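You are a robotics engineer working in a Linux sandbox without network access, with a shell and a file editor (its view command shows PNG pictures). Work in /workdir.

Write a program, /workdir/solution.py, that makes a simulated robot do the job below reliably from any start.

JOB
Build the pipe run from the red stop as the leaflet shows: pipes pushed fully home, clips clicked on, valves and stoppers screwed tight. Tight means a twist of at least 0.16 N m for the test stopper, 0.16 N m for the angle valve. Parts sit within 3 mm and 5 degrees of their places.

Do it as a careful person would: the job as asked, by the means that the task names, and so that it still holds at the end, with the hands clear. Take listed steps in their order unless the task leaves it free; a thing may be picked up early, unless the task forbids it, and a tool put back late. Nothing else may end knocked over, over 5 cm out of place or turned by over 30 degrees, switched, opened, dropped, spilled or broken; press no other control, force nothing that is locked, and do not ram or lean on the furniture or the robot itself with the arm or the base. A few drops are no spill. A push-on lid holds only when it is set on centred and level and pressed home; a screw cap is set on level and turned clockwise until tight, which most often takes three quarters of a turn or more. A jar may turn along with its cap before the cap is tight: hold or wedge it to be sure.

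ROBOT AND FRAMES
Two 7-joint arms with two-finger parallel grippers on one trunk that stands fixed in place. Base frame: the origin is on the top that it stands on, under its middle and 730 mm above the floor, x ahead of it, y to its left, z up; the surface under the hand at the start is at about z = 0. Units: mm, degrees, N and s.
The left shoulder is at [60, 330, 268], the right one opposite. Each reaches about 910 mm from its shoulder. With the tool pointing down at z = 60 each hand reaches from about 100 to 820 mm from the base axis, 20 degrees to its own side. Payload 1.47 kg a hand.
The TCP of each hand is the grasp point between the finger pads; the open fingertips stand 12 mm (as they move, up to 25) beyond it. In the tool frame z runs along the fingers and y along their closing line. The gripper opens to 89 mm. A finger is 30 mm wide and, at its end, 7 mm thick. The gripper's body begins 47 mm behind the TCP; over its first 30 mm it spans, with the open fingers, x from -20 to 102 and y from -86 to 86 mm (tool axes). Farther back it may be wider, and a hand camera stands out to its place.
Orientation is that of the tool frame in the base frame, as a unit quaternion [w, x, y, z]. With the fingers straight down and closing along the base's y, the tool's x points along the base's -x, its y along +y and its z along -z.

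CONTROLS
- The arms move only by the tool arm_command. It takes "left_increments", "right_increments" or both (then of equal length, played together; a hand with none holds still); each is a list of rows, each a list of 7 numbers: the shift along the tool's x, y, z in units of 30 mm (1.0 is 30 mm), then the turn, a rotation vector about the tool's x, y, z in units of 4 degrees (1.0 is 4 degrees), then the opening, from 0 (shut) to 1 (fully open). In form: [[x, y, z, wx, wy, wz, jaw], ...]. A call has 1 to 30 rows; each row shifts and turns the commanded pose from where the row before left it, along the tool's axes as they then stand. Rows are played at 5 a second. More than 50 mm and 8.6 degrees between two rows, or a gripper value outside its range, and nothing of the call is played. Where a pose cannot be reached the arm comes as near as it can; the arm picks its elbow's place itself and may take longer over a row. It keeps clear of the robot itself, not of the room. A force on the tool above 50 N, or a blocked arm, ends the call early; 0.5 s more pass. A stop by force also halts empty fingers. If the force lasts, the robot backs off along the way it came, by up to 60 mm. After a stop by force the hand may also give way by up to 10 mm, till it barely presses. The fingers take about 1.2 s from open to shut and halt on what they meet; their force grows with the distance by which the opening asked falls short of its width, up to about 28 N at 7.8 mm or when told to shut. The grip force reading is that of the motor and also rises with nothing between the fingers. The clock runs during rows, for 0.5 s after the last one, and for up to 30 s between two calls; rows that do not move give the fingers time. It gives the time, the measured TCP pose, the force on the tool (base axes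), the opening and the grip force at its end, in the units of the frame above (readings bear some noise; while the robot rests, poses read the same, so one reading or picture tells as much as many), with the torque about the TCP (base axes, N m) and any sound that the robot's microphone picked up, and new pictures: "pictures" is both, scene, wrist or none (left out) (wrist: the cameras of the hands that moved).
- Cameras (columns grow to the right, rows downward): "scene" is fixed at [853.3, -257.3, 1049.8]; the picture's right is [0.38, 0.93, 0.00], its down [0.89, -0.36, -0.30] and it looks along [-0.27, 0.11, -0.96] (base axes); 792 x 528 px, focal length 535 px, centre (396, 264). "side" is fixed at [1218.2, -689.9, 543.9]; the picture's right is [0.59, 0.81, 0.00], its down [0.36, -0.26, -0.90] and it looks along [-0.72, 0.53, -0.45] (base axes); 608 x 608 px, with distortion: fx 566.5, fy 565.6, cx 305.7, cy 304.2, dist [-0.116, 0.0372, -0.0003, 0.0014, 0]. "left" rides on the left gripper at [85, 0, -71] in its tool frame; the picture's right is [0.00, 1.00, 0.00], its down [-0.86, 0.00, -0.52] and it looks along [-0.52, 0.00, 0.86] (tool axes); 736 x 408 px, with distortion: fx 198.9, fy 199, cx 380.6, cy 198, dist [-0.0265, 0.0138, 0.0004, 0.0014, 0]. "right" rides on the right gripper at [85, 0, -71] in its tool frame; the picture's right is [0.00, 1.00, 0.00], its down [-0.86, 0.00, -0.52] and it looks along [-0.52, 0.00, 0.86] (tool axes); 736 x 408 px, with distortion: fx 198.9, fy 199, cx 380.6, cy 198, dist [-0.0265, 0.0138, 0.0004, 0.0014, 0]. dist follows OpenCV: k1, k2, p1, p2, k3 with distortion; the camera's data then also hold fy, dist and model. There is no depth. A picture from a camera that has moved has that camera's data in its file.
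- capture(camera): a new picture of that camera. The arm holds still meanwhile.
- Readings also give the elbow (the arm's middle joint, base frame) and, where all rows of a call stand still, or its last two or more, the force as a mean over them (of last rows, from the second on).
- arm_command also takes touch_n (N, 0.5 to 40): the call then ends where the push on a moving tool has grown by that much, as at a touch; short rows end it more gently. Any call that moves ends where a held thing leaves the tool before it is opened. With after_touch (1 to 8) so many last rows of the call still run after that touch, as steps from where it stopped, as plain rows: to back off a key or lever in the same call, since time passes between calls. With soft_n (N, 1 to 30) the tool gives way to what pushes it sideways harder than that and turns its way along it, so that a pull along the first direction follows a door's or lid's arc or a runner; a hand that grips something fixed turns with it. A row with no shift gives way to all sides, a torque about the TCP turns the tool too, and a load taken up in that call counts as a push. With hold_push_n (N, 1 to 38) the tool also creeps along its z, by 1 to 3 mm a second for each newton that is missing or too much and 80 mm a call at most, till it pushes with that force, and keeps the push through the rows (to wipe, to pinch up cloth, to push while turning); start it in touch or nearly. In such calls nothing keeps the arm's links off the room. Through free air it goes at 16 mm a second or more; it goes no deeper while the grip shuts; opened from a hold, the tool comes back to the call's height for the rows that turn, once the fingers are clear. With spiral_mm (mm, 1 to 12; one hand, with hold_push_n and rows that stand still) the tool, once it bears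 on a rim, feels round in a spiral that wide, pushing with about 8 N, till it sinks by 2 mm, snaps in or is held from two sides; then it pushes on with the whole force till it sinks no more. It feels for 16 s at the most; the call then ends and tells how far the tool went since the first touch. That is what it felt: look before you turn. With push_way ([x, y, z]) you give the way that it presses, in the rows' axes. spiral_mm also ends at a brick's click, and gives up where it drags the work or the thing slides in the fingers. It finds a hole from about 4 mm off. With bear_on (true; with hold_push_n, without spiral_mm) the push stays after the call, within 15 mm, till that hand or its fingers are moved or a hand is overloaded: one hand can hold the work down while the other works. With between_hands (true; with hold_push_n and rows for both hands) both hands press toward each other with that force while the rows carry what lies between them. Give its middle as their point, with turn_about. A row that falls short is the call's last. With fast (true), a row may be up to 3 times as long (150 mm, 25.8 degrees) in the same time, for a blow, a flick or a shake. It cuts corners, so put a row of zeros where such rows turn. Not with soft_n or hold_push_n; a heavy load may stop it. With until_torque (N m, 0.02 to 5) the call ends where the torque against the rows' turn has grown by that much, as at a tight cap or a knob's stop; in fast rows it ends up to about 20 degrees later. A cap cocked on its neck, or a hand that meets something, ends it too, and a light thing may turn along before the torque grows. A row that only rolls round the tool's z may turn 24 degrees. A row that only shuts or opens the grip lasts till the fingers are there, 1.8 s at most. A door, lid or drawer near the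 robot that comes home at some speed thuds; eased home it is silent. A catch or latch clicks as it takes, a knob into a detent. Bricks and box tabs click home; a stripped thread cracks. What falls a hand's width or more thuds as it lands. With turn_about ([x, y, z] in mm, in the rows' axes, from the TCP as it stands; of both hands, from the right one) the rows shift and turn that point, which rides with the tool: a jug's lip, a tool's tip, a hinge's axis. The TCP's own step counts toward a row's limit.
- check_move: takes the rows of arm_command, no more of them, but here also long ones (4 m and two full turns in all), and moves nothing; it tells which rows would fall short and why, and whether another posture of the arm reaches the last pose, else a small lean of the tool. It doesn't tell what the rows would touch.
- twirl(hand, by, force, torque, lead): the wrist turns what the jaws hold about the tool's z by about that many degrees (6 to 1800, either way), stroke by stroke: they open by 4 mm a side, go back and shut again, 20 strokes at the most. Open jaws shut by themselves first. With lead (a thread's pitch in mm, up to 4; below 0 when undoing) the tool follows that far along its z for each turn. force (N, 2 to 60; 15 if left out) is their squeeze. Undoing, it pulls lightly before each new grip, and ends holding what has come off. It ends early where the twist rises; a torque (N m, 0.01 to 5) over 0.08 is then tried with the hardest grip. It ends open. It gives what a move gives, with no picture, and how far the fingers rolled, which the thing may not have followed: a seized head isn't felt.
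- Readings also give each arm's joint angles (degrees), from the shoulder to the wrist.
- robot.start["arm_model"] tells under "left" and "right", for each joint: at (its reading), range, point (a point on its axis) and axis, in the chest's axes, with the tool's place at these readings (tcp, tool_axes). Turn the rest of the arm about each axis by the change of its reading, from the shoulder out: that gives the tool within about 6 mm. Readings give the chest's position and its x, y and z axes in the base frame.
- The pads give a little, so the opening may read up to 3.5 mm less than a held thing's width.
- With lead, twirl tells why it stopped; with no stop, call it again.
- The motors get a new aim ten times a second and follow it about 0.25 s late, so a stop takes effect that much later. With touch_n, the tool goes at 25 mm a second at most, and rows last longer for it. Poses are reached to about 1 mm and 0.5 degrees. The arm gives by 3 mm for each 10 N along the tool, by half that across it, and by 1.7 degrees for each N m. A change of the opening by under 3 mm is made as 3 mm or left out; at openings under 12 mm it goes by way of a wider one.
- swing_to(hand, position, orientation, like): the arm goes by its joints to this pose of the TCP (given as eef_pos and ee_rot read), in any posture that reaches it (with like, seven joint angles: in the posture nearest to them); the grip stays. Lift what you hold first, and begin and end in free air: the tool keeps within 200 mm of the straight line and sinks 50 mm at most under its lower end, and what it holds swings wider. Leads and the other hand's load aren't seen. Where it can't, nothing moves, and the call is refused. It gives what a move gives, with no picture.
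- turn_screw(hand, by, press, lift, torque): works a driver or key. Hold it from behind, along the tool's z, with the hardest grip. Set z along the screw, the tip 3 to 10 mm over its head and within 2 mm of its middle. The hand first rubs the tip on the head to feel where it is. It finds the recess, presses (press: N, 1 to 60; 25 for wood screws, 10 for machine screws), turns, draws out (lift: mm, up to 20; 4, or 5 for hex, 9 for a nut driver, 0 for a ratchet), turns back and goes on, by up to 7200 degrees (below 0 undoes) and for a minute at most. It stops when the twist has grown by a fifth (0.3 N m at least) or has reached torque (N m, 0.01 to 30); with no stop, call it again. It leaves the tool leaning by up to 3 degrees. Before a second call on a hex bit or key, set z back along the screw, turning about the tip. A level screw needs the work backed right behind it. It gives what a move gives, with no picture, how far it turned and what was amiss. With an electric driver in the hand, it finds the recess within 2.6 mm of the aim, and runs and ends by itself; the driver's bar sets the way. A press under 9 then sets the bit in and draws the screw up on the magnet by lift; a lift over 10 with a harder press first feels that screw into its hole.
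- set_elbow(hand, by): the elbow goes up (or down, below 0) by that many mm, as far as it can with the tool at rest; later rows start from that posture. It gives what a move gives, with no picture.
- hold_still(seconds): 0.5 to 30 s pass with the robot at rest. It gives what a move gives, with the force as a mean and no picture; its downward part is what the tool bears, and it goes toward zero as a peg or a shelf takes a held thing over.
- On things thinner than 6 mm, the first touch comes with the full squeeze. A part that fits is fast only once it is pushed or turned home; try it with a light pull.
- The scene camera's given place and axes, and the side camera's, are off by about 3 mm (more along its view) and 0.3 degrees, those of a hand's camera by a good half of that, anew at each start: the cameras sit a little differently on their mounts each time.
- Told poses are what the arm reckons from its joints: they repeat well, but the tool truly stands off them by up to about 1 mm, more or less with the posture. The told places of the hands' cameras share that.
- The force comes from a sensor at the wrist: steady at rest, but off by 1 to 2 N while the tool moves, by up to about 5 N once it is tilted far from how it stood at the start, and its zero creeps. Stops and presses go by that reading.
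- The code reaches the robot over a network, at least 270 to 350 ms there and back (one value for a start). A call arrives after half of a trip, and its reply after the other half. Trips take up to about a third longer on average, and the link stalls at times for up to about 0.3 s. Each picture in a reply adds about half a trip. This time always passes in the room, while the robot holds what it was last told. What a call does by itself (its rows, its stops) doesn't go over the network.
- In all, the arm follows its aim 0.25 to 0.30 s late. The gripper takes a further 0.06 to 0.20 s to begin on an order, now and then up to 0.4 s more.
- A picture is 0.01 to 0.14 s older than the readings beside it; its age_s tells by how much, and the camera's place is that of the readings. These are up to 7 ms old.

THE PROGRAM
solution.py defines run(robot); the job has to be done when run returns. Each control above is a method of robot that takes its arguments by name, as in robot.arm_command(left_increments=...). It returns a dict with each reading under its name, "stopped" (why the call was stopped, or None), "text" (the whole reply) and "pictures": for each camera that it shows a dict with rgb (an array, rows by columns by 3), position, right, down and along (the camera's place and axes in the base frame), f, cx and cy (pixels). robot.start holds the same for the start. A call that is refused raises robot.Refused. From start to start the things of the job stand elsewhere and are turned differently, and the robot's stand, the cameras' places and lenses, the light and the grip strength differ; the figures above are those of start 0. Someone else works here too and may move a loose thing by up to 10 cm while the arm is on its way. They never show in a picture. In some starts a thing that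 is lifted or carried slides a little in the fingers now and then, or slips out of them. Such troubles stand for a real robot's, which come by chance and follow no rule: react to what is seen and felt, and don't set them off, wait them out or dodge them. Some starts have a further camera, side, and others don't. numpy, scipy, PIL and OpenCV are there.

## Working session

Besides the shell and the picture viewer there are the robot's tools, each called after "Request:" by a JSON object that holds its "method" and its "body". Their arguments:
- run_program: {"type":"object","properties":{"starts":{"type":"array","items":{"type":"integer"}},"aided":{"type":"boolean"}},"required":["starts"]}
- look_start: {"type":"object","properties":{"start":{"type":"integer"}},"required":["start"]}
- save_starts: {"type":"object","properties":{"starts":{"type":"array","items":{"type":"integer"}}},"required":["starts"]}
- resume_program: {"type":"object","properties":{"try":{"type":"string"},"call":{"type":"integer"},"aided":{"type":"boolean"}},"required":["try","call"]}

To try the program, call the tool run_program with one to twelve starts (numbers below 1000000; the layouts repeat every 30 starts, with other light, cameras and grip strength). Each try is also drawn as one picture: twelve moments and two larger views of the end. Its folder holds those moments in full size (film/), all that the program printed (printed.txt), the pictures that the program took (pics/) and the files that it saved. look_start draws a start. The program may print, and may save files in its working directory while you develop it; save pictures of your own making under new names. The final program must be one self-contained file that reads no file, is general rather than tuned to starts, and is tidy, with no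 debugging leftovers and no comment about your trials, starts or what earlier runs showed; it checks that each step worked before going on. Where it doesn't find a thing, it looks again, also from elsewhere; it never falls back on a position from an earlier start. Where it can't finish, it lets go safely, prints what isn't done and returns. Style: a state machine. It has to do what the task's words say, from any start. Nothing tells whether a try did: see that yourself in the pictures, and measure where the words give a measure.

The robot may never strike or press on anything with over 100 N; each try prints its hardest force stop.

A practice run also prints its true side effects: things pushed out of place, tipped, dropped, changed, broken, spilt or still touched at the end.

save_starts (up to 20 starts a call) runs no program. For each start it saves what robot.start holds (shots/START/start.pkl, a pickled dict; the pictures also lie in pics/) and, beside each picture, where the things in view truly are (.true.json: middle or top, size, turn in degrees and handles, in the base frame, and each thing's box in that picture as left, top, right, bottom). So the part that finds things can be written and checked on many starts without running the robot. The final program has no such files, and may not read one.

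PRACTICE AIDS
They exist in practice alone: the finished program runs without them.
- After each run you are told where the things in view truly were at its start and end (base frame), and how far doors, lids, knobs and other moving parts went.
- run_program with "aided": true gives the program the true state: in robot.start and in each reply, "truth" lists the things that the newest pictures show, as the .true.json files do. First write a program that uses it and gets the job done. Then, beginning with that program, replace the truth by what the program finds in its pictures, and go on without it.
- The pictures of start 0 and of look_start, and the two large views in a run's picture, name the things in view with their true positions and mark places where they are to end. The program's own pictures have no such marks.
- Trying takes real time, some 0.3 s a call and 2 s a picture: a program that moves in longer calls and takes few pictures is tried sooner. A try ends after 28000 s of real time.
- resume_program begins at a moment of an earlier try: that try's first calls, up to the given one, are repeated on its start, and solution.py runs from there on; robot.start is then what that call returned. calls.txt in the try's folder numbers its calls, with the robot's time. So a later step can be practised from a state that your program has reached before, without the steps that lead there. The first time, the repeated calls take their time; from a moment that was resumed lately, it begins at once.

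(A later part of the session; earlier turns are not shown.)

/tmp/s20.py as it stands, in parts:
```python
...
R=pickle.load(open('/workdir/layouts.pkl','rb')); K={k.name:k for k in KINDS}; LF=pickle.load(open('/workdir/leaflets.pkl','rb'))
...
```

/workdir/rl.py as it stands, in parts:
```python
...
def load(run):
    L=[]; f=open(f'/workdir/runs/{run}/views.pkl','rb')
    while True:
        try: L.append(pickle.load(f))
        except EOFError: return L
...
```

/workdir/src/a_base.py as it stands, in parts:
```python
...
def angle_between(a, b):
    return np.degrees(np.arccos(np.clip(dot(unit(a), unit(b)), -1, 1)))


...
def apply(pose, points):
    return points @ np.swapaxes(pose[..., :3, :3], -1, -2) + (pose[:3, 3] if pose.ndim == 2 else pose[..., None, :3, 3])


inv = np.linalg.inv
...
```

```bash
cd /workdir; grep -n "valve\|parts\|SETBACK" runs/039_start104/log.txt | cut -c1-260 | head -50
```

```text
3:  parts bl(539 -241) bl(700 205) br(635 -135) br(443 -314) br(407 260) br(601 370) co(561 -156) co(561 115) co(561 -20) wh(654 159) wh(697 78) wh(620 89) wh?(708 299) ch(713 295) ch(689 -212)
28:  recognise chrome valve plain 0.96 ev 348  #20 at [ 694. -214.   25.] err [ 2.4  1.4 -3.8] tilt 86/86
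250:FIND valve on tee 1 @1470/2300
251:  recognise chrome valve plain 0.93 ev 279  #110 at [ 692. -217.   30.] err [ 0.1 -0.4  0.8] tilt 85/86
252:PLAN valve on tee 1 @1485/2316
253:  hop valve right cost 12.7 final False width 30 lean 40 -> 45 [16.  0. 59.] to [ 636. -242.   16.]
254:PICK valve on tee 1 @1485/2318
257:CARRY valve on tee 1 @1509/2336
261:SET_DOWN valve on tee 1 @1524/2353
263:FIND valve on tee 1 @1538/2365
264:  recognise chrome valve plain 1.04 ev 492  #115 at [ 635. -247.   47.] err [ 0.  -0.7  1. ] tilt 1/0
265:PLAN valve on tee 1 @1550/2379
266:  hop valve right cost 1.8 final True width 30 lean 0 -> 0 [ 0.  0. 69.] to [466. -93.  53.]
267:PICK valve on tee 1 @1550/2379
270:CARRY valve on tee 1 @1566/2391
277:SET_DOWN valve on tee 1 @1578/2406
279:DRIVE valve on tee 1 @1585/2413
282:VERIFY valve on tee 1 @1664/2521
285:FIND valve on tee 2 @1676/2536
286:  recognise chrome valve plain 0.33 ev -83 tumbled #123 at [696. 282.  40.] err [230.2 371.3 -43.4] tilt 110/0
287:SURVEY valve on tee 2 @1698/2561
288:  parts bl(537 -242) bl(699 206) ch??(713 295)
289:FIND valve on tee 2 @1709/2572
290:SETBACK no valve was found @1709/2572
291:RECOVER valve on tee 2 @1709/2572
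292:SURVEY valve on tee 2 @1709/2572
293:  parts bl(537 -242) bl(699 206) ch??(713 295) br?(725 -480) co?(725 -487) wh?(310 417) wh?(367 280) wh?(457 323) br?(499 555) br?(460 556) wh?(567 556) wh?(651 556) co?(351 46)
294:FIND valve on tee 2 @1737/2600
295:SETBACK no valve was found @1737/2600
296:RECOVER valve on tee 2 @1737/2600
297:SURVEY valve on tee 2 @1743/2605
298:  parts bl(537 -242) bl(699 206) co?(725 -593) wh?(307 413) wh?(367 280) br?(498 556) wh?(645 555) wh?(572 555) ch?(695 171) co?(351 45)
299:FIND valve on tee 2 @1771/2635
300:  recognise chrome valve plain 0.30 ev -108 tumbled #134 at [686. 190.  35.] err [220.  279.3 -48.3] tilt 71/0
301:FIND valve on tee 2 @1782/2656
302:SETBACK no valve was found @1782/2656
303:RECOVER valve on tee 2 @1782/2656
304:SURVEY valve on tee 2 @1797/2666
305:  parts bl(537 -242) bl(699 206) br?(726 -478) br?(725 -552) co?(725 -521) co?(725 -560) wh?(310 416) wh?(366 281) wh?(453 321) br?(501 557) br?(461 557) co?(480 556) co?(355 -184) wh?(650 556) wh?(568 556) ch?(538 550) ch?(695 170) co?(352 48)
306:FIND valve on tee 2 @1824/2695
307:  recognise chrome valve plain 0.41 ev -52 tumbled #141 at [703. 190.  26.] err [236.6 279.  -56.7] tilt 90/0
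308:FIND valve on tee 2 @1836/2719
309:  recognise chrome valve plain 0.15 ev -198 tumbled #144 at [530. 570.  32.] err [ 64.1 659.  -50.8] tilt 129/0
310:FIND valve on tee 2 @1855/2741
311:SETBACK no valve was found @1855/2741
312:RECOVER valve on tee 2 @1855/2741
313:SURVEY valve on tee 2 @1869/2751
314:  parts bl(537 -242) bl(699 206) br?(727 -545) co?(726 -596) wh?(308 412) wh?(368 281) br?(501 556) co?(481 555) wh?(581 556) wh?(653 556) ch?(538 549) ch?(696 171)
315:FIND valve on tee 2 @1894/2777
316:  recognise chrome valve plain 0.36 ev -78 tumbled #151 at [688. 191.  36.] err [221.7 280.3 -46.7] tilt 96/0
```

```bash
cd /workdir; export OMP_NUM_THREADS=1 OPENBLAS_NUM_THREADS=1; cat rl.py; python - <<'E'
from rl import *
V=load('039_start104')
for e in V:
    T=[t for t in e['truth'] if 'valve' in t['name'] and t['centre'][1]>100]
    if T or e['n']<8: print(e['n'],round(e['t']),e['hand'],e['pose'][:3,3].round(),[(np.round(t['centre']),t['tilt']) for t in T])
E
ls runs/039_start104/film; ls runs/039_start104/pics | head -20
```

```text
from dv import *
def load(run):
    L=[]; f=open(f'/workdir/runs/{run}/views.pkl','rb')
    while True:
        try: L.append(pickle.load(f))
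        except EOFError: return L
def picture(run,e):
    fs=sorted(glob.glob(f'/workdir/runs/{run}/pics/*_left.png')+glob.glob(f'/workdir/runs/{run}/pics/*_right.png')); fs=sorted([f for f in fs if '/000_' not in f],key=lambda f:int(os.path.basename(f).split('_')[0]))
    p=Picture(dict(e['cam'],rgb=np.ascontiguousarray(cv2.imread(fs[e['n']-1])[:,:,::-1]))); p.cover(Shape(*finger_prisms(e['gap'])).at(e['pose'])); return p
1 18 right [ 410. -302.   88.] [(array([716., 301.,  22.]), 79)]
2 21 right [ 439. -221.   88.] [(array([716., 301.,  22.]), 79)]
3 24 right [ 372. -168.   88.] [(array([716., 301.,  22.]), 79)]
4 38 right [ 529. -372.   88.] [(array([716., 301.,  22.]), 79)]
5 41 right [ 449. -338.   88.] [(array([716., 301.,  22.]), 79)]
6 46 right [ 392. -403.   88.] [(array([716., 301.,  22.]), 79)]
7 52 right [ 479. -324.   88.] [(array([716., 301.,  22.]), 79)]
8 57 right [ 515. -246.   88.] [(array([716., 301.,  22.]), 79)]
9 60 right [ 453. -186.   88.] [(array([716., 301.,  22.]), 79)]
10 65 right [ 447. -319.  100.] [(array([716., 301.,  22.]), 79)]
11 82 right [ 470. -198.  129.] [(array([716., 301.,  22.]), 79)]
12 110 right [ 413. -299.   88.] [(array([716., 301.,  22.]), 79)]
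13 113 right [ 441. -218.   88.] [(array([716., 301.,  22.]), 79)]
14 116 right [ 374. -165.   88.] [(array([716., 301.,  22.]), 79)]
15 121 right [ 513. -246.   88.] [(array([716., 301.,  22.]), 79)]
16 126 right [ 537. -163.   88.] [(array([716., 301.,  22.]), 79)]
17 129 right [ 467. -114.   88.] [(array([716., 301.,  22.]), 79)]
18 134 right [ 587. -226.   88.] [(array([716., 301.,  22.]), 79)]
19 137 right [ 611. -143.   88.] [(array([716., 301.,  22.]), 79)]
20 140 right [541. -93.  88.] [(array([716., 301.,  22.]), 79)]
21 157 left [ 561. -149.   98.] [(array([716., 301.,  22.]), 79)]
22 177 left [ 466. -123.  103.] [(array([716., 301.,  22.]), 79)]
23 301 left [ 363. -118.   89.] [(array([717., 299.,  22.]), 79)]
24 304 left [ 448. -110.   89.] [(array([717., 299.,  22.]), 79)]
25 307 left [468. -26.  88.] [(array([717., 299.,  22.]), 79)]
26 319 right [ 585. -226.   88.] [(array([717., 299.,  22.]), 79)]
27 324 right [ 610. -144.   88.] [(array([717., 299.,  22.]), 79)]
28 327 right [540. -93.  88.] [(array([717., 299.,  22.]), 79)]
29 332 right [ 634. -136.   96.] [(array([717., 299.,  22.]), 79)]
30 348 right [465. -70. 129.] [(array([717., 299.,  22.]), 79)]
31 392 right [ 436. -191.   88.] [(array([717., 299.,  22.]), 79)]
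32 395 right [ 444. -106.   88.] [(array([717., 299.,  22.]), 79)]
33 398 right [366. -70.  88.] [(array([717., 299.,  22.]), 79)]
34 403 right [ 535. -119.   88.] [(array([717., 299.,  22.]), 79)]
35 406 right [540. -34.  88.] [(array([717., 299.,  22.]), 79)]
36 409 right [461.  -0.  88.] [(array([717., 299.,  22.]), 79)]
37 420 left [561. -34.  99.] [(array([717., 299.,  22.]), 79)]
38 444 left [466.   3. 102.] [(array([717., 299.,  22.]), 79)]
39 575 left [362. -15.  88.] [(array([719., 297.,  21.]), 76)]
40 579 left [446.   6.  88.] [(array([719., 297.,  21.]), 76)]
41 582 left [452.  92.  88.] [(array([719., 297.,  21.]), 76)]
42 597 right [430. 160.  88.] [(array([719., 297.,  21.]), 76)]
43 600 right [395. 239.  88.] [(array([719., 297.,  21.]), 76)]
44 603 right [310. 231.  88.] [(array([719., 297.,  21.]), 76)]
45 617 left [532. 296.  88.] [(array([719., 297.,  21.]), 76)]
46 620 left [576. 369.  88.] [(array([719., 297.,  21.]), 76)]
47 624 left [522. 435.  88.] [(array([719., 297.,  21.]), 76)]
48 630 left [602. 368.  99.] [(array([719., 297.,  21.]), 76)]
49 647 left [471.  48. 128.] [(array([719., 297.,  21.]), 76)]
50 691 left [364.  15.  88.] [(array([719., 297.,  21.]), 76)]
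51 695 left [446.  42.  88.] [(array([719., 297.,  21.]), 76)]
52 699 left [448. 128.  88.] [(array([719., 297.,  21.]), 76)]
53 704 left [466.  80.  88.] [(array([719., 297.,  21.]), 76)]
54 708 left [539. 125.  88.] [(array([719., 297.,  21.]), 76)]
55 713 left [520. 208.  88.] [(array([719., 297.,  21.]), 76)]
56 718 left [561. 101.  99.] [(array([719., 297.,  21.]), 76)]
57 741 left [465. 122. 101.] [(array([719., 297.,  21.]), 76)]
58 868 left [366.  84.  88.] [(array([ 917.,  314., -717.]), 87)]
59 871 left [443. 121.  88.] [(array([ 917.,  314., -717.]), 87)]
60 874 left [433. 206.  88.] [(array([ 917.,  314., -717.]), 87)]
61 889 right [431. 155.  88.] [(array([ 917.,  314., -717.]), 87)]
62 893 right [396. 234.  88.] [(array([ 917.,  314., -717.]), 87)]
63 896 right [310. 226.  88.] [(array([ 917.,  314., -717.]), 87)]
64 910 left [409. 264.  99.] [(array([ 917.,  314., -717.]), 87)]
65 925 left [472. 168. 129.] [(array([ 917.,  314., -717.]), 87)]
66 970 left [369. 113.  88.] [(array([ 917.,  314., -717.]), 87)]
67 974 left [443. 155.  88.] [(array([ 917.,  314., -717.]), 87)]
68 976 left [427. 240.  88.] [(array([ 917.,  314., -717.]), 87)]
69 984 left [602.  41.  88.] [(array([ 917.,  314., -717.]), 87)]
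70 988 left [675.  88.  88.] [(array([ 917.,  314., -717.]), 87)]
71 991 left [653. 171.  88.] [(array([ 917.,  314., -717.]), 87)]
72 998 left [700.  92.  98.] [(array([ 917.,  314., -717.]), 87)]
73 1025 left [620. -90. 106.] [(array([ 917.,  314., -717.]), 87)]
74 1055 right [ 576. -203.   88.] [(array([ 917.,  314., -717.]), 87)]
75 1059 right [ 597. -119.   88.] [(array([ 917.,  314., -717.]), 87)]
76 1062 right [525. -72.  88.] [(array([ 917.,  314., -717.]), 87)]
77 1070 right [ 621. -106.   97.] [(array([ 917.,  314., -717.]), 87)]
78 1087 right [ 466. -149.  114.] [(array([ 917.,  314., -717.]), 87)]
79 1130 right [ 425. -246.   88.] [(array([ 917.,  314., -717.]), 87)]
80 1135 right [ 443. -162.   88.] [(array([ 917.,  314., -717.]), 87)]
81 1138 right [ 369. -118.   88.] [(array([ 917.,  314., -717.]), 87)]
82 1152 left [525.  53.  88.] [(array([ 917.,  314., -717.]), 87)]
83 1155 left [598.  98.  88.] [(array([ 917.,  314., -717.]), 87)]
84 1158 left [580. 182.  88.] [(array([ 917.,  314., -717.]), 87)]
85 1165 left [604.  82.  98.] [(array([ 917.,  314., -717.]), 87)]
86 1194 left [652.  50. 106.] [(array([ 917.,  314., -717.]), 87)]
87 1216 left [569.  31.  88.] [(array([ 917.,  314., -717.]), 87)]
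88 1219 left [643.  75.  88.] [(array([ 917.,  314., -717.]), 87)]
89 1222 left [624. 159.  88.] [(array([ 917.,  314., -717.]), 87)]
90 1230 left [663.  62.  97.] [(array([ 917.,  314., -717.]), 87)]
91 1247 left [466. -35. 113.] [(array([ 917.,  314., -717.]), 87)]
92 1295 left [363. -36.  88.] [(array([ 917.,  314., -717.]), 87)]
93 1298 left [447. -17.  88.] [(array([ 917.,  314., -717.]), 87)]
94 1301 left [456.  68.  88.] [(array([ 917.,  314., -717.]), 87)]
95 1307 left [560. 112.  88.] [(array([ 917.,  314., -717.]), 87)]
96 1310 left [628. 164.  88.] [(array([ 917.,  314., -717.]), 87)]
97 1315 left [600. 246.  88.] [(array([ 917.,  314., -717.]), 87)]
98 1325 left [649. 147.  93.] [(array([ 917.,  314., -717.]), 87)]
99 1347 left [620. 120.  96.] [(array([ 917.,  314., -717.]), 87)]
100 1365 left [524.  72.  88.] [(array([ 917.,  314., -717.]), 87)]
101 1370 left [597. 119.  88.] [(array([ 917.,  314., -717.]), 87)]
102 1373 left [576. 202.  88.] [(array([ 917.,  314., -717.]), 87)]
103 1389 right [620.  80.  95.] [(array([ 917.,  314., -717.]), 87)]
104 1414 right [465.  68. 116.] [(array([ 917.,  314., -717.]), 87)]
105 1464 right [464. -15.  88.] [(array([ 917.,  314., -717.]), 87)]
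106 1467 right [448.  69.  88.] [(array([ 917.,  314., -717.]), 87)]
107 1470 right [364.  83.  88.] [(array([ 917.,  314., -717.]), 87)]
108 1477 right [ 633. -296.   88.] [(array([ 917.,  314., -717.]), 87)]
109 1482 right [ 670. -218.   88.] [(array([ 917.,  314., -717.]), 87)]
110 1485 right [ 608. -158.   88.] [(array([ 917.,  314., -717.]), 87)]
111 1496 right [ 676. -195.  101.] [(array([ 917.,  314., -717.]), 87)]
112 1524 right [ 636. -258.  130.] [(array([ 917.,  314., -717.]), 87)]
113 1544 right [ 571. -327.   88.] [(array([ 917.,  314., -717.]), 87)]
114 1547 right [ 610. -250.   88.] [(array([ 917.,  314., -717.]), 87)]
115 1550 right [ 551. -188.   88.] [(array([ 917.,  314., -717.]), 87)]
116 1557 right [ 635. -243.  115.] [(array([ 917.,  314., -717.]), 87)]
117 1578 right [466. -92. 157.] [(array([ 917.,  314., -717.]), 87)]
118 1668 right [ 436. -191.   88.] [(array([ 917.,  314., -717.]), 87)]
119 1673 right [ 444. -106.   88.] [(array([ 917.,  314., -717.]), 87)]
120 1676 right [366. -70.  88.] [(array([ 917.,  314., -717.]), 87)]
121 1692 left [634. 230.  88.] [(array([ 917.,  314., -717.]), 87)]
122 1695 left [689. 296.  88.] [(array([ 917.,  314., -717.]), 87)]
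123 1698 left [642. 369.  87.] [(array([ 917.,  314., -717.]), 87)]
124 1715 right [ 566. -322.  261.] [(array([ 917.,  314., -717.]), 87)]
125 1720 right [ 566. -122.  261.] [(array([ 917.,  314., -717.]), 87)]
126 1733 left [565.  78. 261.] [(array([ 917.,  314., -717.]), 87)]
127 1737 left [565. 278. 260.] [(array([ 917.,  314., -717.]), 87)]
128 1750 right [ 567. -323.  261.] [(array([ 917.,  314., -717.]), 87)]
129 1753 right [ 566. -122.  261.] [(array([ 917.,  314., -717.]), 87)]
130 1766 left [566.  78. 260.] [(array([ 917.,  314., -717.]), 87)]
131 1771 left [565. 278. 260.] [(array([ 917.,  314., -717.]), 87)]
132 1774 left [594. 155.  88.] [(array([ 917.,  314., -717.]), 87)]
133 1778 left [675. 185.  88.] [(array([ 917.,  314., -717.]), 87)]
134 1782 left [674. 271.  88.] [(array([ 917.,  314., -717.]), 87)]
135 1802 right [ 566. -322.  261.] [(array([ 917.,  314., -717.]), 87)]
136 1807 right [ 566. -122.  261.] [(array([ 917.,  314., -717.]), 87)]
137 1819 left [565.  78. 260.] [(array([ 917.,  314., -717.]), 87)]
138 1824 left [565. 278. 261.] [(array([ 917.,  314., -717.]), 87)]
139 1828 left [659.  74.  88.] [(array([ 917.,  314., -717.]), 87)]
140 1833 left [673. 160.  88.] [(array([ 917.,  314., -717.]), 87)]
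141 1836 left [598. 200.  88.] [(array([ 917.,  314., -717.]), 87)]
142 1847 left [499. 456.  88.] [(array([ 917.,  314., -717.]), 87)]
143 1851 left [515. 539.  88.] [(array([ 917.,  314., -717.]), 87)]
144 1855 left [441. 582.  88.] [(array([ 917.,  314., -717.]), 87)]
145 1875 right [ 567. -322.  260.] [(array([ 917.,  314., -717.]), 87)]
146 1879 right [ 566. -123.  260.] [(array([ 917.,  314., -717.]), 87)]
147 1889 left [566.  77. 260.] [(array([ 917.,  314., -717.]), 87)]
148 1894 left [566. 277. 260.] [(array([ 917.,  314., -717.]), 87)]
149 1898 left [606. 122.  88.] [(array([ 917.,  314., -717.]), 87)]
150 1902 left [672. 178.  88.] [(array([ 917.,  314., -717.]), 87)]
151 1905 left [641. 258.  88.] [(array([ 917.,  314., -717.]), 87)]
152 1914 left [499. 455.  88.] [(array([ 917.,  314., -717.]), 87)]
153 1918 left [516. 539.  88.] [(array([ 917.,  314., -717.]), 87)]
154 1922 left [441. 582.  88.] [(array([ 917.,  314., -717.]), 87)]
155 1939 right [ 568. -323.  261.] [(array([ 917.,  314., -717.]), 87)]
156 1943 right [ 567. -123.  261.] [(array([ 917.,  314., -717.]), 87)]
157 1956 left [566.  77. 261.] [(array([ 917.,  314., -717.]), 87)]
158 1962 left [566. 277. 261.] [(array([ 917.,  314., -717.]), 87)]
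159 1965 left [606. 121.  88.] [(array([ 917.,  314., -717.]), 87)]
160 1969 left [671. 176.  88.] [(array([ 917.,  314., -717.]), 87)]
161 1973 left [640. 257.  88.] [(array([ 917.,  314., -717.]), 87)]
162 1983 left [568. 451.  88.] [(array([ 917.,  314., -717.]), 87)]
163 1988 left [526. 527.  88.] [(array([ 917.,  314., -717.]), 87)]
164 1991 left [442. 511.  88.] [(array([ 917.,  314., -717.]), 87)]
165 2010 right [ 567. -322.  262.] [(array([ 917.,  314., -717.]), 87)]
166 2014 right [ 566. -122.  261.] [(array([ 917.,  314., -717.]), 87)]
167 2025 left [566.  78. 261.] [(array([ 917.,  314., -717.]), 87)]
168 2029 left [565. 277. 260.] [(array([ 917.,  314., -717.]), 87)]
169 2035 left [629.  93.  88.] [(array([ 917.,  314., -717.]), 87)]
170 2039 left [672. 168.  88.] [(array([ 917.,  314., -717.]), 87)]
171 2043 left [614. 233.  88.] [(array([ 917.,  314., -717.]), 87)]
172 2051 left [498. 455.  88.] [(array([ 917.,  314., -717.]), 87)]
173 2055 left [515. 540.  88.] [(array([ 917.,  314., -717.]), 87)]
174 2059 left [440. 582.  88.] [(array([ 917.,  314., -717.]), 87)]
00_0s.png
01_51s.png
02_126s.png
03_206s.png
04_394s.png
05_599s.png
06_821s.png
07_1015s.png
08_1395s.png
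09_1709s.png
10_1935s.png
11_2072s.png
000_left.json
000_left.png
000_right.json
000_right.png
000_scene.json
000_scene.png
000_side.json
000_side.png
008_scene.json
008_scene.png
013_right.json
013_right.png
016_right.json
016_right.png
020_right.json
020_right.png
024_right.json
024_right.png
027_right.json
027_right.png
```

View /workdir/runs/039_start104/film.png

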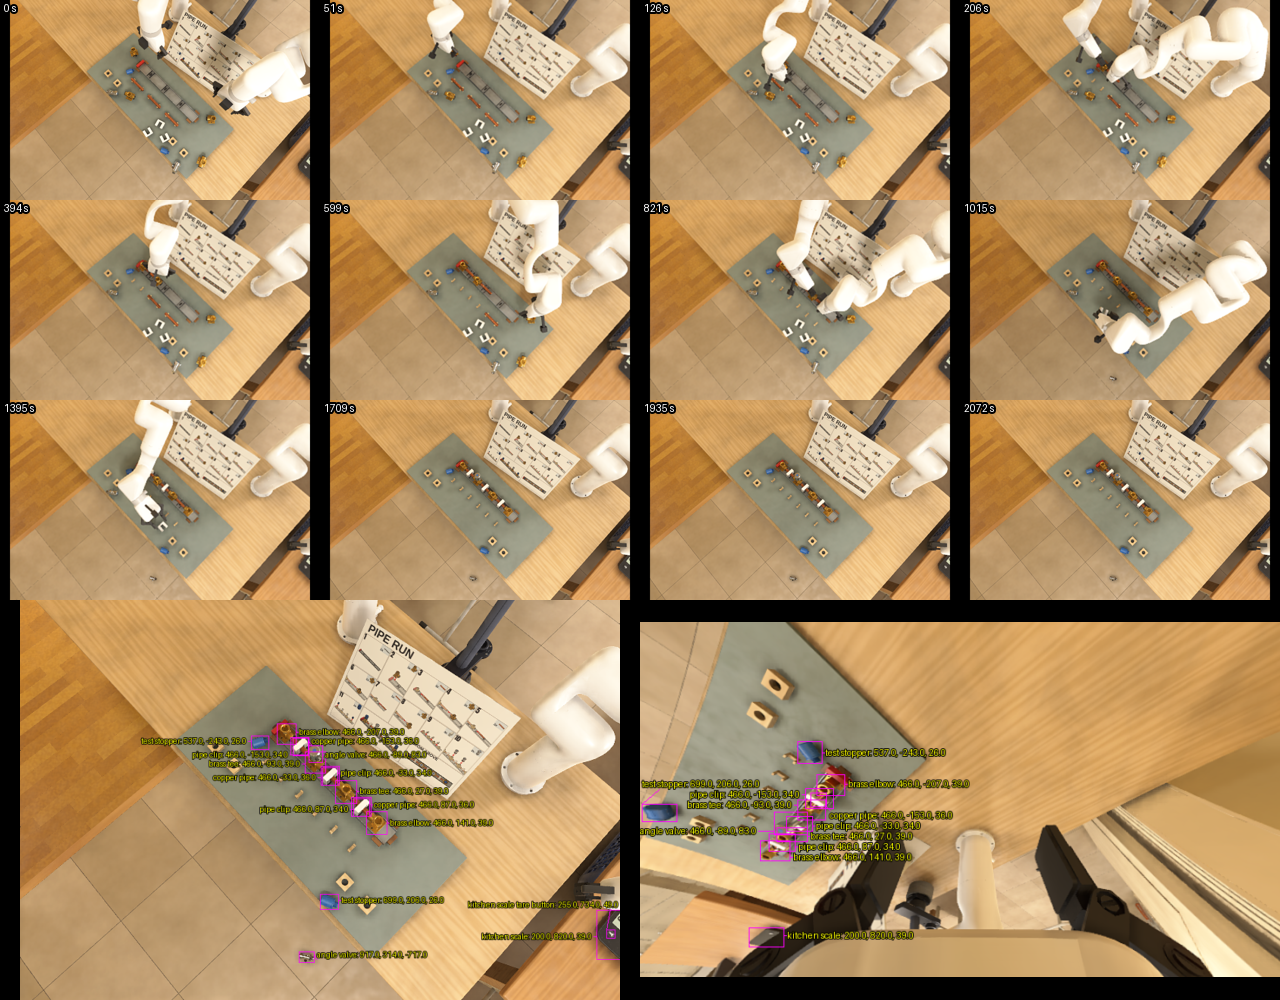

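```bash
cd /workdir; export OMP_NUM_THREADS=1 OPENBLAS_NUM_THREADS=1; python - <<'E'
import sys; sys.path.insert(0,'/tmp')
from s20 import *
for s in range(30):
    Wb,L,Lf=R[s]
    for n,P in L:
        k=K[n]; m=apply(inv(Wb)@P,k.shape.middle); pts=apply(inv(Wb)@P,k.shape.points)
        if m[1]<-155 or abs(m[0])>392 or m[1]>172: print(s,n,m.round(),'min y %.0f'%pts[:,1].min(),'tilt %.0f'%angle_between(P[:3,2],Z))
E
cat src/e_survey.py; grep -c . runs/039_start1*/log.txt
```

```text
0 stopper [ -67. -162.   26.] min y -185 tilt 93
0 valve [-267. -158.   25.] min y -176 tilt 87
0 valve [  12. -166.   25.] min y -197 tilt 87
1 clip [ -66. -162.   20.] min y -187 tilt 90
1 valve [-132. -163.   25.] min y -182 tilt 87
2 clip [ -10. -174.   20.] min y -200 tilt 90
2 valve [-252. -161.   25.] min y -193 tilt 87
2 stopper [ 210. -161.   26.] min y -177 tilt 92
3 clip [-170. -167.   20.] min y -190 tilt 90
3 valve [ 315. -160.   25.] min y -192 tilt 87
4 tee [418.  54.  30.] min y 23 tilt 17
4 clip [  41. -164.   20.] min y -182 tilt 90
4 valve [-102. -173.   24.] min y -191 tilt 86
5 stopper [-283. -164.   26.] min y -187 tilt 92
5 valve [407.  92.  20.] min y 73 tilt 66
6 tee [-395.   77.   35.] min y 47 tilt 0
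6 clip [-182. -158.   20.] min y -180 tilt 90
6 clip [-265. -166.   20.] min y -194 tilt 90
7 tee [-327. -161.   35.] min y -192 tilt 0
7 stopper [  -9. -170.   26.] min y -190 tilt 92
8 clip [ 237. -171.   20.] min y -199 tilt 90
8 clip [  80. -170.   20.] min y -195 tilt 90
8 valve [ 400. -128.   23.] min y -149 tilt 110
9 tee [-354. -156.   35.] min y -179 tilt 0
9 elbow [259. 205.  26.] min y 168 tilt 35
9 clip [-169. -160.   20.] min y -187 tilt 90
9 clip [ 223. -168.   20.] min y -192 tilt 90
9 valve [ 321. -166.   25.] min y -198 tilt 87
10 elbow [291. 195.  31.] min y 162 tilt 24
10 stopper [421.  65.  18.] min y 48 tilt 68
11 tee [417. 123.  29.] min y 100 tilt 31
11 clip [ 328. -174.   20.] min y -192 tilt 90
12 valve [-397.   -8.   24.] min y -36 tilt 86
13 elbow [285. 194.  32.] min y 166 tilt 31
13 stopper [-400.   70.   25.] min y 55 tilt 90
13 valve [-293. -161.   25.] min y -189 tilt 87
14 tee [394. -65.  35.] min y -97 tilt 0
14 clip [  97. -162.   20.] min y -186 tilt 90
14 valve [-195. -157.   29.] min y -185 tilt 86
14 valve [ 321. -181.   22.] min y -212 tilt 79
14 stopper [ 228. -164.   26.] min y -185 tilt 92
16 tee [414. -61.  31.] min y -93 tilt 21
16 elbow [258. 174.  35.] min y 150 tilt 0
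16 stopper [-159. -160.   26.] min y -175 tilt 92
17 elbow [-270.  198.   30.] min y 170 tilt 20
17 elbow [305. 175.  35.] min y 149 tilt 0
18 tee [-250. -164.   35.] min y -190 tilt 0
18 tee [419.  21.  30.] min y -11 tilt 17
19 tee [-418.  -43.   29.] min y -66 tilt 31
19 tee [ 393. -118.   35.] min y -146 tilt 0
19 elbow [317. 176.  35.] min y 152 tilt 0
20 clip [ -92. -157.   20.] min y -184 tilt 90
21 clip [  53. -172.   20.] min y -200 tilt 90
21 valve [ 334. -159.   25.] min y -180 tilt 87
22 tee [422. 126.  29.] min y 95 tilt 20
22 valve [-351. -161.   25.] min y -193 tilt 87
22 valve [407.  15.  20.] min y -13 tilt 105
23 tee [  -1. -161.   35.] min y -189 tilt 0
23 clip [ 290. -163.   20.] min y -187 tilt 90
23 valve [394.  86.  24.] min y 52 tilt 86
23 stopper [398.  25.  25.] min y 2 tilt 90
24 tee [-159. -161.   35.] min y -193 tilt 0
24 elbow [284. 175.  35.] min y 145 tilt 0
24 clip [ 215. -167.   20.] min y -195 tilt 90
24 stopper [432.  99.  22.] min y 85 tilt 180
25 elbow [274. 196.  30.] min y 158 tilt 21
25 clip [ 281. -166.   20.] min y -193 tilt 90
25 stopper [  54. -168.   26.] min y -187 tilt 92
26 tee [419. -17.  30.] min y -45 tilt 18
26 clip [ 162. -156.   20.] min y -183 tilt 90
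26 valve [408. 114.  19.] min y 86 tilt 107
27 stopper [  22. -166.   26.] min y -189 tilt 92
28 tee [420.  84.  29.] min y 61 tilt 27
28 valve [ 299. -157.   25.] min y -189 tilt 87
29 clip [  -9. -161.   20.] min y -180 tilt 90
29 clip [ 172. -164.   20.] min y -192 tilt 90
29 valve [411. 107.  21.] min y 85 tilt 68


# ------------------------------------------------------------------- survey

def tint(picture, points):
    """The logarithm of the colours that show at these points."""
    return np.log(np.float32(sample(picture.rgb, picture.project(points))) + 8)


def find_bench(picture):
    """The bench's pose as the picture shows it: a greenish oblong on warm wood, with the rail on it."""
    points = grid((100, 1000), (-850, 850), 5, BOARD_TOP)
    colours = tint(picture, points)
    warmth = colours[..., 0] - colours[..., 1]
    warmth = np.clip(warmth, *np.percentile(warmth, (15, 55)))
    finds = []
    for yaw in range(0, 180, 3):
        local = np.abs(apply(spin(Z, -yaw), grid(both(480), both(480), 5)))
        beyond = np.maximum(local[..., 0] - 400, local[..., 1] - 180)
        response = cv2.filter2D(warmth, -1, np.float32(np.sign(beyond) * (np.abs(beyond) < 40)))
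        x, y, _ = points.reshape(-1, 3)[response.argmax()]
        finds.append((response.max(), yaw, x, y))
    _, yaw, x, y = max(finds)
    poses = [refine(BOARD, shift(x, y) @ spin(Z, yaw + turn), [picture], (9, 9, 0, 0, 0, 2), reaches=(5, 4, 3, 2))
             for turn in (0, 180)]
    poses = [refine(BENCH, pose, [picture], (3, 3, 6, 0.4, 0.4, 0.5)) for pose in poses]
    return max(poses, key=lambda pose: support(RAIL, pose @ RAIL_ON_BENCH, [picture])[1] + support(BENCH, pose, [picture])[1])


def blur(image, sigma):
    return cv2.GaussianBlur(np.float32(image), (0, 0), sigma)


def grown(image, radius):
    return cv2.dilate(np.float32(image), cv2.getStructuringElement(cv2.MORPH_ELLIPSE, (2 * radius + 1,) * 2))


def shades(picture, bench, points):
    """Lightness, redness and blueness at these points of the bench's frame, against the board's own colour."""
    board = apply(bench, grid((-390, 390), (-170, 170), 10, BOARD_TOP))
    grey = np.median(tint(picture, board)[sample(picture.clear, picture.project(board)) > 0.9], axis=0)
    red, light, blue = np.moveaxis(tint(picture, apply(bench, points)) - grey, -1, 0)
    return light, red - light, blue - light


def find_leaflet(picture, bench):
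    """The pose of the leaflet's lower edge in the bench's frame, or None."""
    points = grid((-500, 500), (186, 400), 2)
    light, _, blue = shades(picture, bench, points)
    _, labels, stats, _ = cv2.connectedComponentsWithStats(np.uint8(blur((blue > -0.06) & (light > -0.2), 1.5) > 0.7))
    wide = [label for label, stat in enumerate(stats) if label and stat[cv2.CC_STAT_WIDTH] > 150]
    if not wide:
        return None
    sheet = points[np.isin(labels, wide)]
    left, right = (sheet[np.argmax(sheet @ (way, -1.5, 0))] for way in (-1, 1))
    return placed(spin(Z, bearing(right - left)), (left + right) / 2)


def find_spots(picture, bench, known):
    """The places in the bench's frame where each material shows beside the known prisms, the likeliest first."""
    picture.cover([(outline, low, high, bench @ pose) for outline, low, high, pose in known])
    points = grid((-580, 580), (-210, 300), 2, 28)
    free = sample(picture.clear, picture.project(apply(bench, points)))
    light, red, blue = shades(picture, bench, points)
    colours = dict(blue=(blue > 0.3) & (red < -0.2), brass=(blue < -0.55) & (red < 0.62),
                   copper=(red > 0.32) & (red < 0.8), white=(light > 0.3) & (red < 0.07) & (blue > 0))
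    spots = {}
    for material, colour in colours.items():
        spots[material] = peaks(points, colour * free, 55 if material == "copper" else 32)
        free = free * (1 - grown(blur(colour, 2) > (0.8 if material == "white" else 0.5), 6))
    # Chrome has no colour of its own: it shows as edges that run in more than one direction.
    slope = np.dstack(np.gradient(blur(light, 0.6)))
    slope = unit(slope) * (np.clip(np.linalg.norm(slope, axis=2) / 0.04 - 1, 0, 1) * free)[..., None]
    a, b = np.moveaxis(slope, 2, 0)
    spots["chrome"] = peaks(points, blur(a * a + b * b, 4) - np.hypot(blur(a * a - b * b, 4), blur(2 * a * b, 4)), 32)
    return spots


def peaks(points, shown, radius):
    """The middles of the part-sized patches in a map, the strongest first."""
    density, places = blur(shown, 7) - blur(shown, 20), []
    for peak in sorted(map(tuple, np.argwhere((density == grown(density, 14)) & (density > 0.04))), key=density.item)[::-1]:
        place = points[peak]
        for _ in range(3):
            place = np.average(points, (0, 1), shown * (np.linalg.norm(points - place, axis=-1) < radius))
        if place[1] > -190 and all(np.linalg.norm(place - other) > 25 for other in places):
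            places.append(place)
    return places
runs/039_start101/log.txt:392
runs/039_start102/log.txt:481
runs/039_start104/log.txt:339
runs/039_start105/log.txt:383
runs/039_start106/log.txt:450
runs/039_start107/log.txt:420
runs/039_start108/log.txt:343
runs/039_start110/log.txt:133
runs/039_start111/log.txt:344
runs/039_start113/log.txt:462
runs/039_start115/log.txt:434
runs/039_start117/log.txt:389
```

```bash
cd /workdir; for s in 102 113; do echo == $s; grep -n "SETBACK\|parts\|recognise.*tumbled\|!" runs/039_start$s/log.txt | cut -c1-200; done; grep -h "creep of the run" runs/039*/log.txt | tr '\n' ' '
```

```text
== 102
3:  parts bl(634 -188) bl(684 278) br(618 -388) br(550 359) br(373 -304) br(393 300) co(561 -19) co(561 -154) co(560 111) wh(548 199) wh(687 -245) wh(623 32) wh?(684 125) ch(553 -416) ch(696 98) ch?(3
35:  ! left stopped in row 2 (left hand): the held thing left the tool; the commanded pose is now the measured one @172
36:SETBACK stopped in row 2 (left hand): the held thing left the tool; the commanded pose is now the measured one @172/209
39:  parts bl(636 -189) br(616 -387) co(560 -154) ch(543 -416)
81:SETBACK no pipe was found @448/671
84:  parts bl(636 -189) ch(543 -417) br?(374 332) co?(560 -19) co?(560 118) co?(402 261) co?(725 -589) co?(362 367) wh?(546 196) wh?(621 29) wh?(686 -247) ch?(676 89) ch?(610 -3) ch?(402 248) ch?(662 
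86:  recognise copper pipe plain 0.48 ev 114 tumbled #41 at [ 732. -609.   32.] err [ 266.8 -456.5   -4. ] tilt 162/34
111:  recognise brass tee plain 0.25 ev -66 tumbled #55 at [364. 320.  36.] err [-186.9  -39.     0.7] tilt 104/0
191:  ! right stopped in row 9 (right hand): the held thing left the tool; the commanded pose is now the measured one @1177
192:SETBACK stopped in row 9 (right hand): the held thing left the tool; the commanded pose is now the measured one @1177/1934
195:  parts bl(633 -187) ch(543 -417) br??(374 332) co??(725 -589) wh(620 -109) bl(681 275) wh(624 30) wh(548 195) wh(580 -176) wh?(685 123) ch(694 98) ch?(716 -411)
197:  recognise white clip plain 0.07 ev -119 tumbled #91 at [ 612. -133.   40.] err [33.2 47.1 11.9] tilt 47/54
199:  parts bl(633 -187) ch(543 -417) br??(374 332) co??(725 -589) wh??(620 -109) bl(681 275) wh(624 30) wh(548 196) wh(580 -175) wh?(684 124) ch(694 98) ch?(716 -411)
201:  recognise white clip plain 0.90 ev 738 tumbled #94 at [ 579. -180.   29.] err [0.1 0.1 1.4] tilt 55/54
215:  ! right heard: snap @1294
227:  ! left stopped in row 4 (left hand): the held thing left the tool; the commanded pose is now the measured one @1358
228:SETBACK stopped in row 4 (left hand): the held thing left the tool; the commanded pose is now the measured one @1358/2126
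231:  parts bl(633 -187) ch(543 -417) br??(374 332) co??(725 -589) wh??(620 -109) wh(622 28) bl(681 275) wh(548 196) wh(654 81) ch(700 95)
233:  recognise white clip plain 0.04 ev -200 tumbled #106 at [630.  44.  31.] err [-22.6 -39.3  11.2] tilt 90/90
235:  parts bl(633 -187) ch(543 -417) br??(374 332) co??(725 -589) wh??(620 -109) wh??(622 28) bl(680 275) wh(548 196) wh(653 81) ch(699 96)
252:  ! right heard: snap @1486
264:  ! left stopped in row 6 (left hand): the held thing left the tool; the commanded pose is now the measured one @1545
265:SETBACK stopped in row 6 (left hand): the held thing left the tool; the commanded pose is now the measured one @1545/2332
268:  parts bl(633 -187) ch(543 -417) br??(374 332) co??(725 -589) wh??(620 -109) wh??(622 28) wh(546 197) ch(691 113) bl(681 276) wh?(686 124) ch?(719 -410)
284:  recognise white clip plain 0.85 ev 525 tumbled #126 at [621. 154.  30.] err [0.4 0.7 0.1] tilt 0/0
298:  ! left heard: snap @1704
310:  ! right stopped in row 5 (right hand): the held thing left the tool; the commanded pose is now the measured one @1759
311:SETBACK stopped in row 5 (right hand): the held thing left the tool; the commanded pose is now the measured one @1759/2557
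314:  parts bl(633 -187) ch(542 -419) br??(374 332) co??(725 -589) wh??(620 -109) wh??(622 28) ch(691 113) bl(680 276) wh?(537 -404) wh?(684 124)
323:  ! right heard: thud | stopped in row 4 (right hand): the held thing left the tool; the commanded pose is now the measured one @1809
324:SETBACK stopped in row 4 (right hand): the held thing left the tool; the commanded pose is now the measured one @1809/2605
327:  parts bl(633 -187) ch(535 -408) br??(374 332) co??(725 -589) wh??(620 -109) wh??(622 28) ch(691 113) bl(680 276) wh?(628 -479) wh?(684 124) ch(645 -495)
329:  recognise chrome valve plain 0.05 ev -268 tumbled #142 at [ 535. -408.   26.] err [-90.6  83.7  12.9] tilt 82/87
331:  parts bl(633 -187) ch??(535 -408) br??(374 332) co??(725 -589) wh??(620 -109) wh??(622 28) ch(691 113) bl(680 276) wh?(628 -479) wh?(685 124) ch(645 -495)
333:  recognise chrome valve plain 0.51 ev -32 tumbled #145 at [ 624. -500.   13.] err [-1.8 -7.7  0.1] tilt 91/87
335:  parts bl(633 -187) ch??(535 -408) br??(374 332) co??(725 -589) wh??(620 -109) wh??(622 28) ch(691 113) ch??(645 -495) bl(679 276) wh?(628 -479) wh?(684 124)
350:  recognise chrome valve plain 0.87 ev 346 tumbled #153 at [639. 197.  47.] err [-0.1  0.5  0.7] tilt 1/0
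372:SETBACK no valve was found @2089/2944
375:  parts bl(633 -187) ch??(535 -408) br??(374 332) co??(725 -589) wh??(620 -109) wh??(622 28) ch??(645 -495) bl(681 274) co?(247 -156) wh?(630 -478) br?(726 -478) ch?(636 -488) br?(499 557) co?(470
377:  recognise chrome valve plain 1.00 ev 299 tumbled #165 at [ 629. -487.   16.] err [3.5 5.2 3.4] tilt 87/87
== 113
3:  parts bl(606 -186) bl(510 475) br(421 -184) br(697 81) br(533 -254) br(439 352) co(559 214) co(559 -53) co(559 80) wh(604 38) wh(698 372) wh(641 421) ch(400 -305) ch(459 475) ch?(413 327)
7:  recognise brass elbow plain 0.17 ev -148 tumbled #9 at [ 448. -178.   37.] err [-13.2  72.6   1.9] tilt 98/0
9:  parts br??(421 -184) br(531 -255) bl(606 -186) bl(510 475) br(461 -246) br(698 81) br(440 353) co(559 214) co(560 -53) co(560 80) wh(604 38) wh(698 372) wh(642 421) ch(400 -305) ch(460 475) ch?(41
123:  ! left stopped in row 13 (left hand): the held thing left the tool; the commanded pose is now the measured one @772
124:SETBACK stopped in row 13 (left hand): the held thing left the tool; the commanded pose is now the measured one @772/1278
127:  parts br??(421 -184) co(560 214) wh(605 37) ch(395 -308) bl(510 474) bl(607 -188) br(440 351) co(526 212) wh(698 370) wh(642 418) ch(458 473) ch?(414 326)
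129:  recognise copper pipe plain 0.73 ev 176 tumbled #58 at [539. 207.  24.] err [18.9 -9.5 -2.3] tilt 117/18
153:SETBACK the pipe did not sink into its place @854/1398
162:  recognise copper pipe plain 1.14 ev 450 tumbled #66 at [521. 216.  27.] err [0.1 0.2 1.4] tilt 141/18
228:  recognise white clip plain 0.83 ev 542 tumbled #92 at [575. -53.  30.] err [0.2 0.6 0.3] tilt 0/0
241:  ! left heard: snap @1366
276:  recognise white clip plain 0.79 ev 498 tumbled #110 at [532.  79.  30.] err [ 1.1 -0.8  0.3] tilt 5/0
290:  ! right heard: snap @1597
308:  ! left heard: snap @1712
366:  recognise chrome valve plain 0.77 ev 257 tumbled #144 at [639. 296.  47.] err [ 5.9 -3.5  0.9] tilt 1/0
  creep of the run 1.3   creep of the run -0.1   creep of the run -3.0   creep of the run 0.4   creep of the run 2.0   creep of the run -0.4   creep of the run 3.2   creep of the run -0.3   creep of the run 1.8   creep of the run -0.3   creep of the run 1.7   creep of the run -0.0   creep of the run 1.0   creep of the run 2.7   creep of the run -1.3 
```

```bash
cd /workdir; export OMP_NUM_THREADS=1 OPENBLAS_NUM_THREADS=1; cat vlib.py | head -40; ls runs/039_start102/pics/*scene.png; cat > /tmp/sc.py <<'E'
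import sys; sys.path.insert(0,'/workdir')
from dv import *
def scene(f):
    j=json.load(open(f[:-4]+'.json')); return j
print(scene('/workdir/runs/039_start102/pics/000_scene.png'))
E
python /tmp/sc.py; cat src/d_vision.py
```

```text
import pickle,cv2,json,numpy as np,glob
def loadpic(p):
    j=json.load(open(p+'.json')); c={k:(np.array(v) if isinstance(v,list) else v) for k,v in j.items()}; c['rgb']=np.ascontiguousarray(cv2.imread(p+'.png')[:,:,::-1]); return c
def views(run):
    L=pickle.load(open(f'/workdir/runs/{run}/views.pkl','rb'))
    for e in L: e['pic']['rgb']=cv2.imdecode(e['pic']['rgb'],1)
    return [L[i:i+3] for i in range(0,len(L),3)]
def sheet(ims,n,path='/workdir/v/a.png'):
    ims=list(ims)
    while len(ims)%n: ims.append(ims[0]*0)
    cv2.imwrite(path,np.vstack([np.hstack(ims[i:i+n]) for i in range(0,len(ims),n)]))
runs/039_start102/pics/000_scene.png
runs/039_start102/pics/008_scene.png
runs/039_start102/pics/1046_scene.png
runs/039_start102/pics/1178_scene.png
runs/039_start102/pics/1209_scene.png
runs/039_start102/pics/1223_scene.png
runs/039_start102/pics/1237_scene.png
runs/039_start102/pics/1320_scene.png
runs/039_start102/pics/137_scene.png
runs/039_start102/pics/334_scene.png
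runs/039_start102/pics/822_scene.png
runs/039_start102/pics/836_scene.png
runs/039_start102/pics/931_scene.png
runs/039_start102/pics/945_scene.png
{'position': [908.6, -24.2, 1026.8], 'right': [0.0072, 1.0, 0.0], 'down': [0.9275, -0.0067, -0.3737], 'along': [-0.3737, 0.0027, -0.9275], 'f': 725.3, 'cx': 396.0, 'cy': 264.0, 'age_s': 0.086}


# ------------------------------------------------------------------- vision

def sample(image, pixels):
    """The image's values at sub-pixel places; zero outside."""
    pixels = np.float32(pixels - 0.5)
    values = cv2.remap(image, pixels.reshape(len(pixels), -1, 2), None, cv2.INTER_LINEAR)
    return values.reshape(*pixels.shape[:-1], *image.shape[2:])


class Picture:
    """A camera's picture, with the direction and strength of the edges in it."""

    def __init__(self, data):
        self.rgb, self.eye = data["rgb"], np.array(data["position"], float)
        self.axes = np.array([data["right"], data["down"], data["along"]], float)
        self.focal = np.array([data["f"], data.get("fy", data["f"])])
        self.centre, self.lens = np.array([data["cx"], data["cy"]]), data.get("dist", np.zeros(5))
        smooth = cv2.GaussianBlur(np.float32(self.rgb), (0, 0), 0.7)
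        gx, gy = (cv2.Scharr(smooth, -1, *order, scale=1 / 32) for order in ((1, 0), (0, 1)))
        self.grain = np.dstack([dot(gx, gx) - dot(gy, gy), 2 * dot(gx, gy), dot(gx, gx) + dot(gy, gy)])
        self.faint = 6 * np.median(self.grain[..., 2]) + 6
        self.clear = np.ones(self.rgb.shape[:2], np.float32)

    def project(self, points):
        seen = (points - self.eye) @ self.axes.T
        x, y = np.moveaxis(np.clip(seen[..., :2] / np.maximum(seen[..., 2:], 1), -2.5, 2.5), -1, 0)
        k1, k2, p1, p2, k3 = self.lens
        r = x * x + y * y
        scale = 1 + r * (k1 + r * (k2 + r * k3)) + 2 * (p1 * y + p2 * x)
        return self.centre + self.focal * np.stack([x * scale + p2 * r, y * scale + p1 * r], -1)

    def cover(self, prisms):
        """Leaves out what these prisms hide."""
        for prism in prisms:
            hull = cv2.convexHull(np.int32(self.project(corners(prism))))
            cv2.fillConvexPoly(self.clear, hull, 0)
            cv2.polylines(self.clear, [hull], True, 0, 5)

    def expect(self, shape, pose):
        """Where a shape's edges should show: points, pixels, doubled directions, and weights in pixels."""
        points, tangents, lengths = shape.edges(pose, self.eye)
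        pixels = self.project(points)
        du, dv = (self.project(points + 0.1 * tangents) - pixels).T * 10
        size = np.hypot(du, dv) + 1e-6
        directions = np.c_[dv * dv - du * du, -2 * du * dv] / size[:, None] ** 2
        return points, tangents, pixels, directions, lengths * size * sample(self.clear, pixels)

    def match(self, shape, pose, reach):
        """Looks across each expected edge for a real one within about reach pixels.

        Returns the points, the directions across, the distances in mm, how well each fits (0 to 1), and the weights.
        """
        points, tangents, pixels, directions, weights = self.expect(shape, pose)
        across = unit(np.cross(tangents, points - self.eye))
        stride = self.project(points + across) - pixels
        per_mm = np.linalg.norm(stride, axis=1) + 1e-6
        steps = np.arange(-np.ceil(2.5 * reach) - 1, np.ceil(2.5 * reach) + 2)
        grain = sample(self.grain, pixels[:, None] + steps[:, None] * (stride / per_mm[:, None])[:, None])
        energy = np.maximum(dot(grain[..., :2], directions[:, None]), 0)
        before, here, after = np.sqrt(energy[:, :-2]), np.sqrt(energy[:, 1:-1]), np.sqrt(energy[:, 2:])
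        peak = (here > before) & (here >= after)
        offsets = steps[1:-1] + peak * (after - before) / np.maximum(4 * here - 2 * before - 2 * after, 1e-6)
        energy, total = energy[:, 1:-1], grain[:, 1:-1, 2] + 1e-6
        fits = peak * (energy / total) ** 3 * energy / (energy + self.faint) * np.exp(-(offsets / reach) ** 2 / 2)
        best = np.arange(len(points)), np.argmax(fits * here ** 0.25, axis=1)
        return points, across, offsets[best] / per_mm, fits[best], weights


FREE = (20, 20, 20, 30, 30, 30)


def refine(shape, pose, pictures, slack=FREE, about=None, reaches=(3, 2, 2, 1.4, 1, 1, 0.8, 0.8)):
    """Draws a shape's pose onto the edges in the pictures.

    slack says how far it is likely to be off along and round the axes of the frame about, or of the shape.
    """
    about = pose @ shift(*shape.middle) if about is None else about
    own, slack, change = inv(about) @ pose, np.array(slack, float), np.zeros(6)
    for reach in reaches:
        matches = [picture.match(shape, pose, reach) for picture in pictures]
        points, across, distances, fits, weights = map(np.concatenate, zip(*matches))
        levers = np.radians(np.cross(points - about[:3, 3], across))
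        rows = np.c_[across @ about[:3, :3], levers @ about[:3, :3]] * slack
        weighted = rows.T * fits * weights / 4
        step = np.linalg.solve(weighted @ rows + np.eye(6), weighted @ distances - change)
        change += step
        about = about @ shift(*(step * slack)[:3]) @ spin((step * slack)[3:])
        pose = about @ own
    return pose


def support(shape, pose, pictures):
    """The share of a shape's edges that the pictures bear out, and the evidence in its favour in pixels."""
    fits, weights = map(np.concatenate, zip(*(picture.match(shape, pose, 0.8)[3:] for picture in pictures)))
    return fits @ weights / (weights.sum() + 30), (fits - 0.16) @ weights


def locate(shape, poses, pictures, *options):
    """Refines each of the poses and returns the one that the pictures bear out best."""
    return max((refine(shape, pose, pictures, *options) for pose in poses), key=lambda pose: support(shape, pose, pictures)[1])


def search(shape, rotations, place, pictures, count, coarse=2):
    """Slides the shape about the place in each of the rotations; returns the poses that lie best on the edges."""
    half = 36 // coarse
    offsets = np.mgrid[-20:21:2, -20:21:2, -14:15:3.5].reshape(3, -1).T
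    poses = shift(*place) @ rotations @ shift(*-shape.middle)
    scores = np.zeros((len(poses), len(offsets)), np.float32)
    for picture in pictures:
        field = picture.grain[..., :2] * (picture.clear / (picture.grain[..., 2] + picture.faint))[..., None]
        field = cv2.resize(field, None, fx=1 / coarse, fy=1 / coarse, interpolation=cv2.INTER_AREA)
        padded = np.pad(field, [[half], [half], [0]])
        windows = np.lib.stride_tricks.sliding_window_view(padded, (2 * half + 1,) * 2, axis=(0, 1))
        slides = (picture.project(place + offsets) - picture.project(place)) / coarse + half + 0.5
        for score, pose in zip(scores, poses):
            _, _, pixels, directions, weights = picture.expect(shape, pose)
            u, v = np.clip(np.int32(pixels / coarse), 0, np.array(field.shape[1::-1]) - 1).T
            votes = np.tensordot(np.float32(directions * weights[:, None]), windows[v, u], 2)
            score += sample(votes, slides) - 0.3 / coarse * weights.sum()
    return [moved(poses[k], offsets[scores[k].argmax()]) for k in np.argsort(-scores.max(1))[:count]]
```

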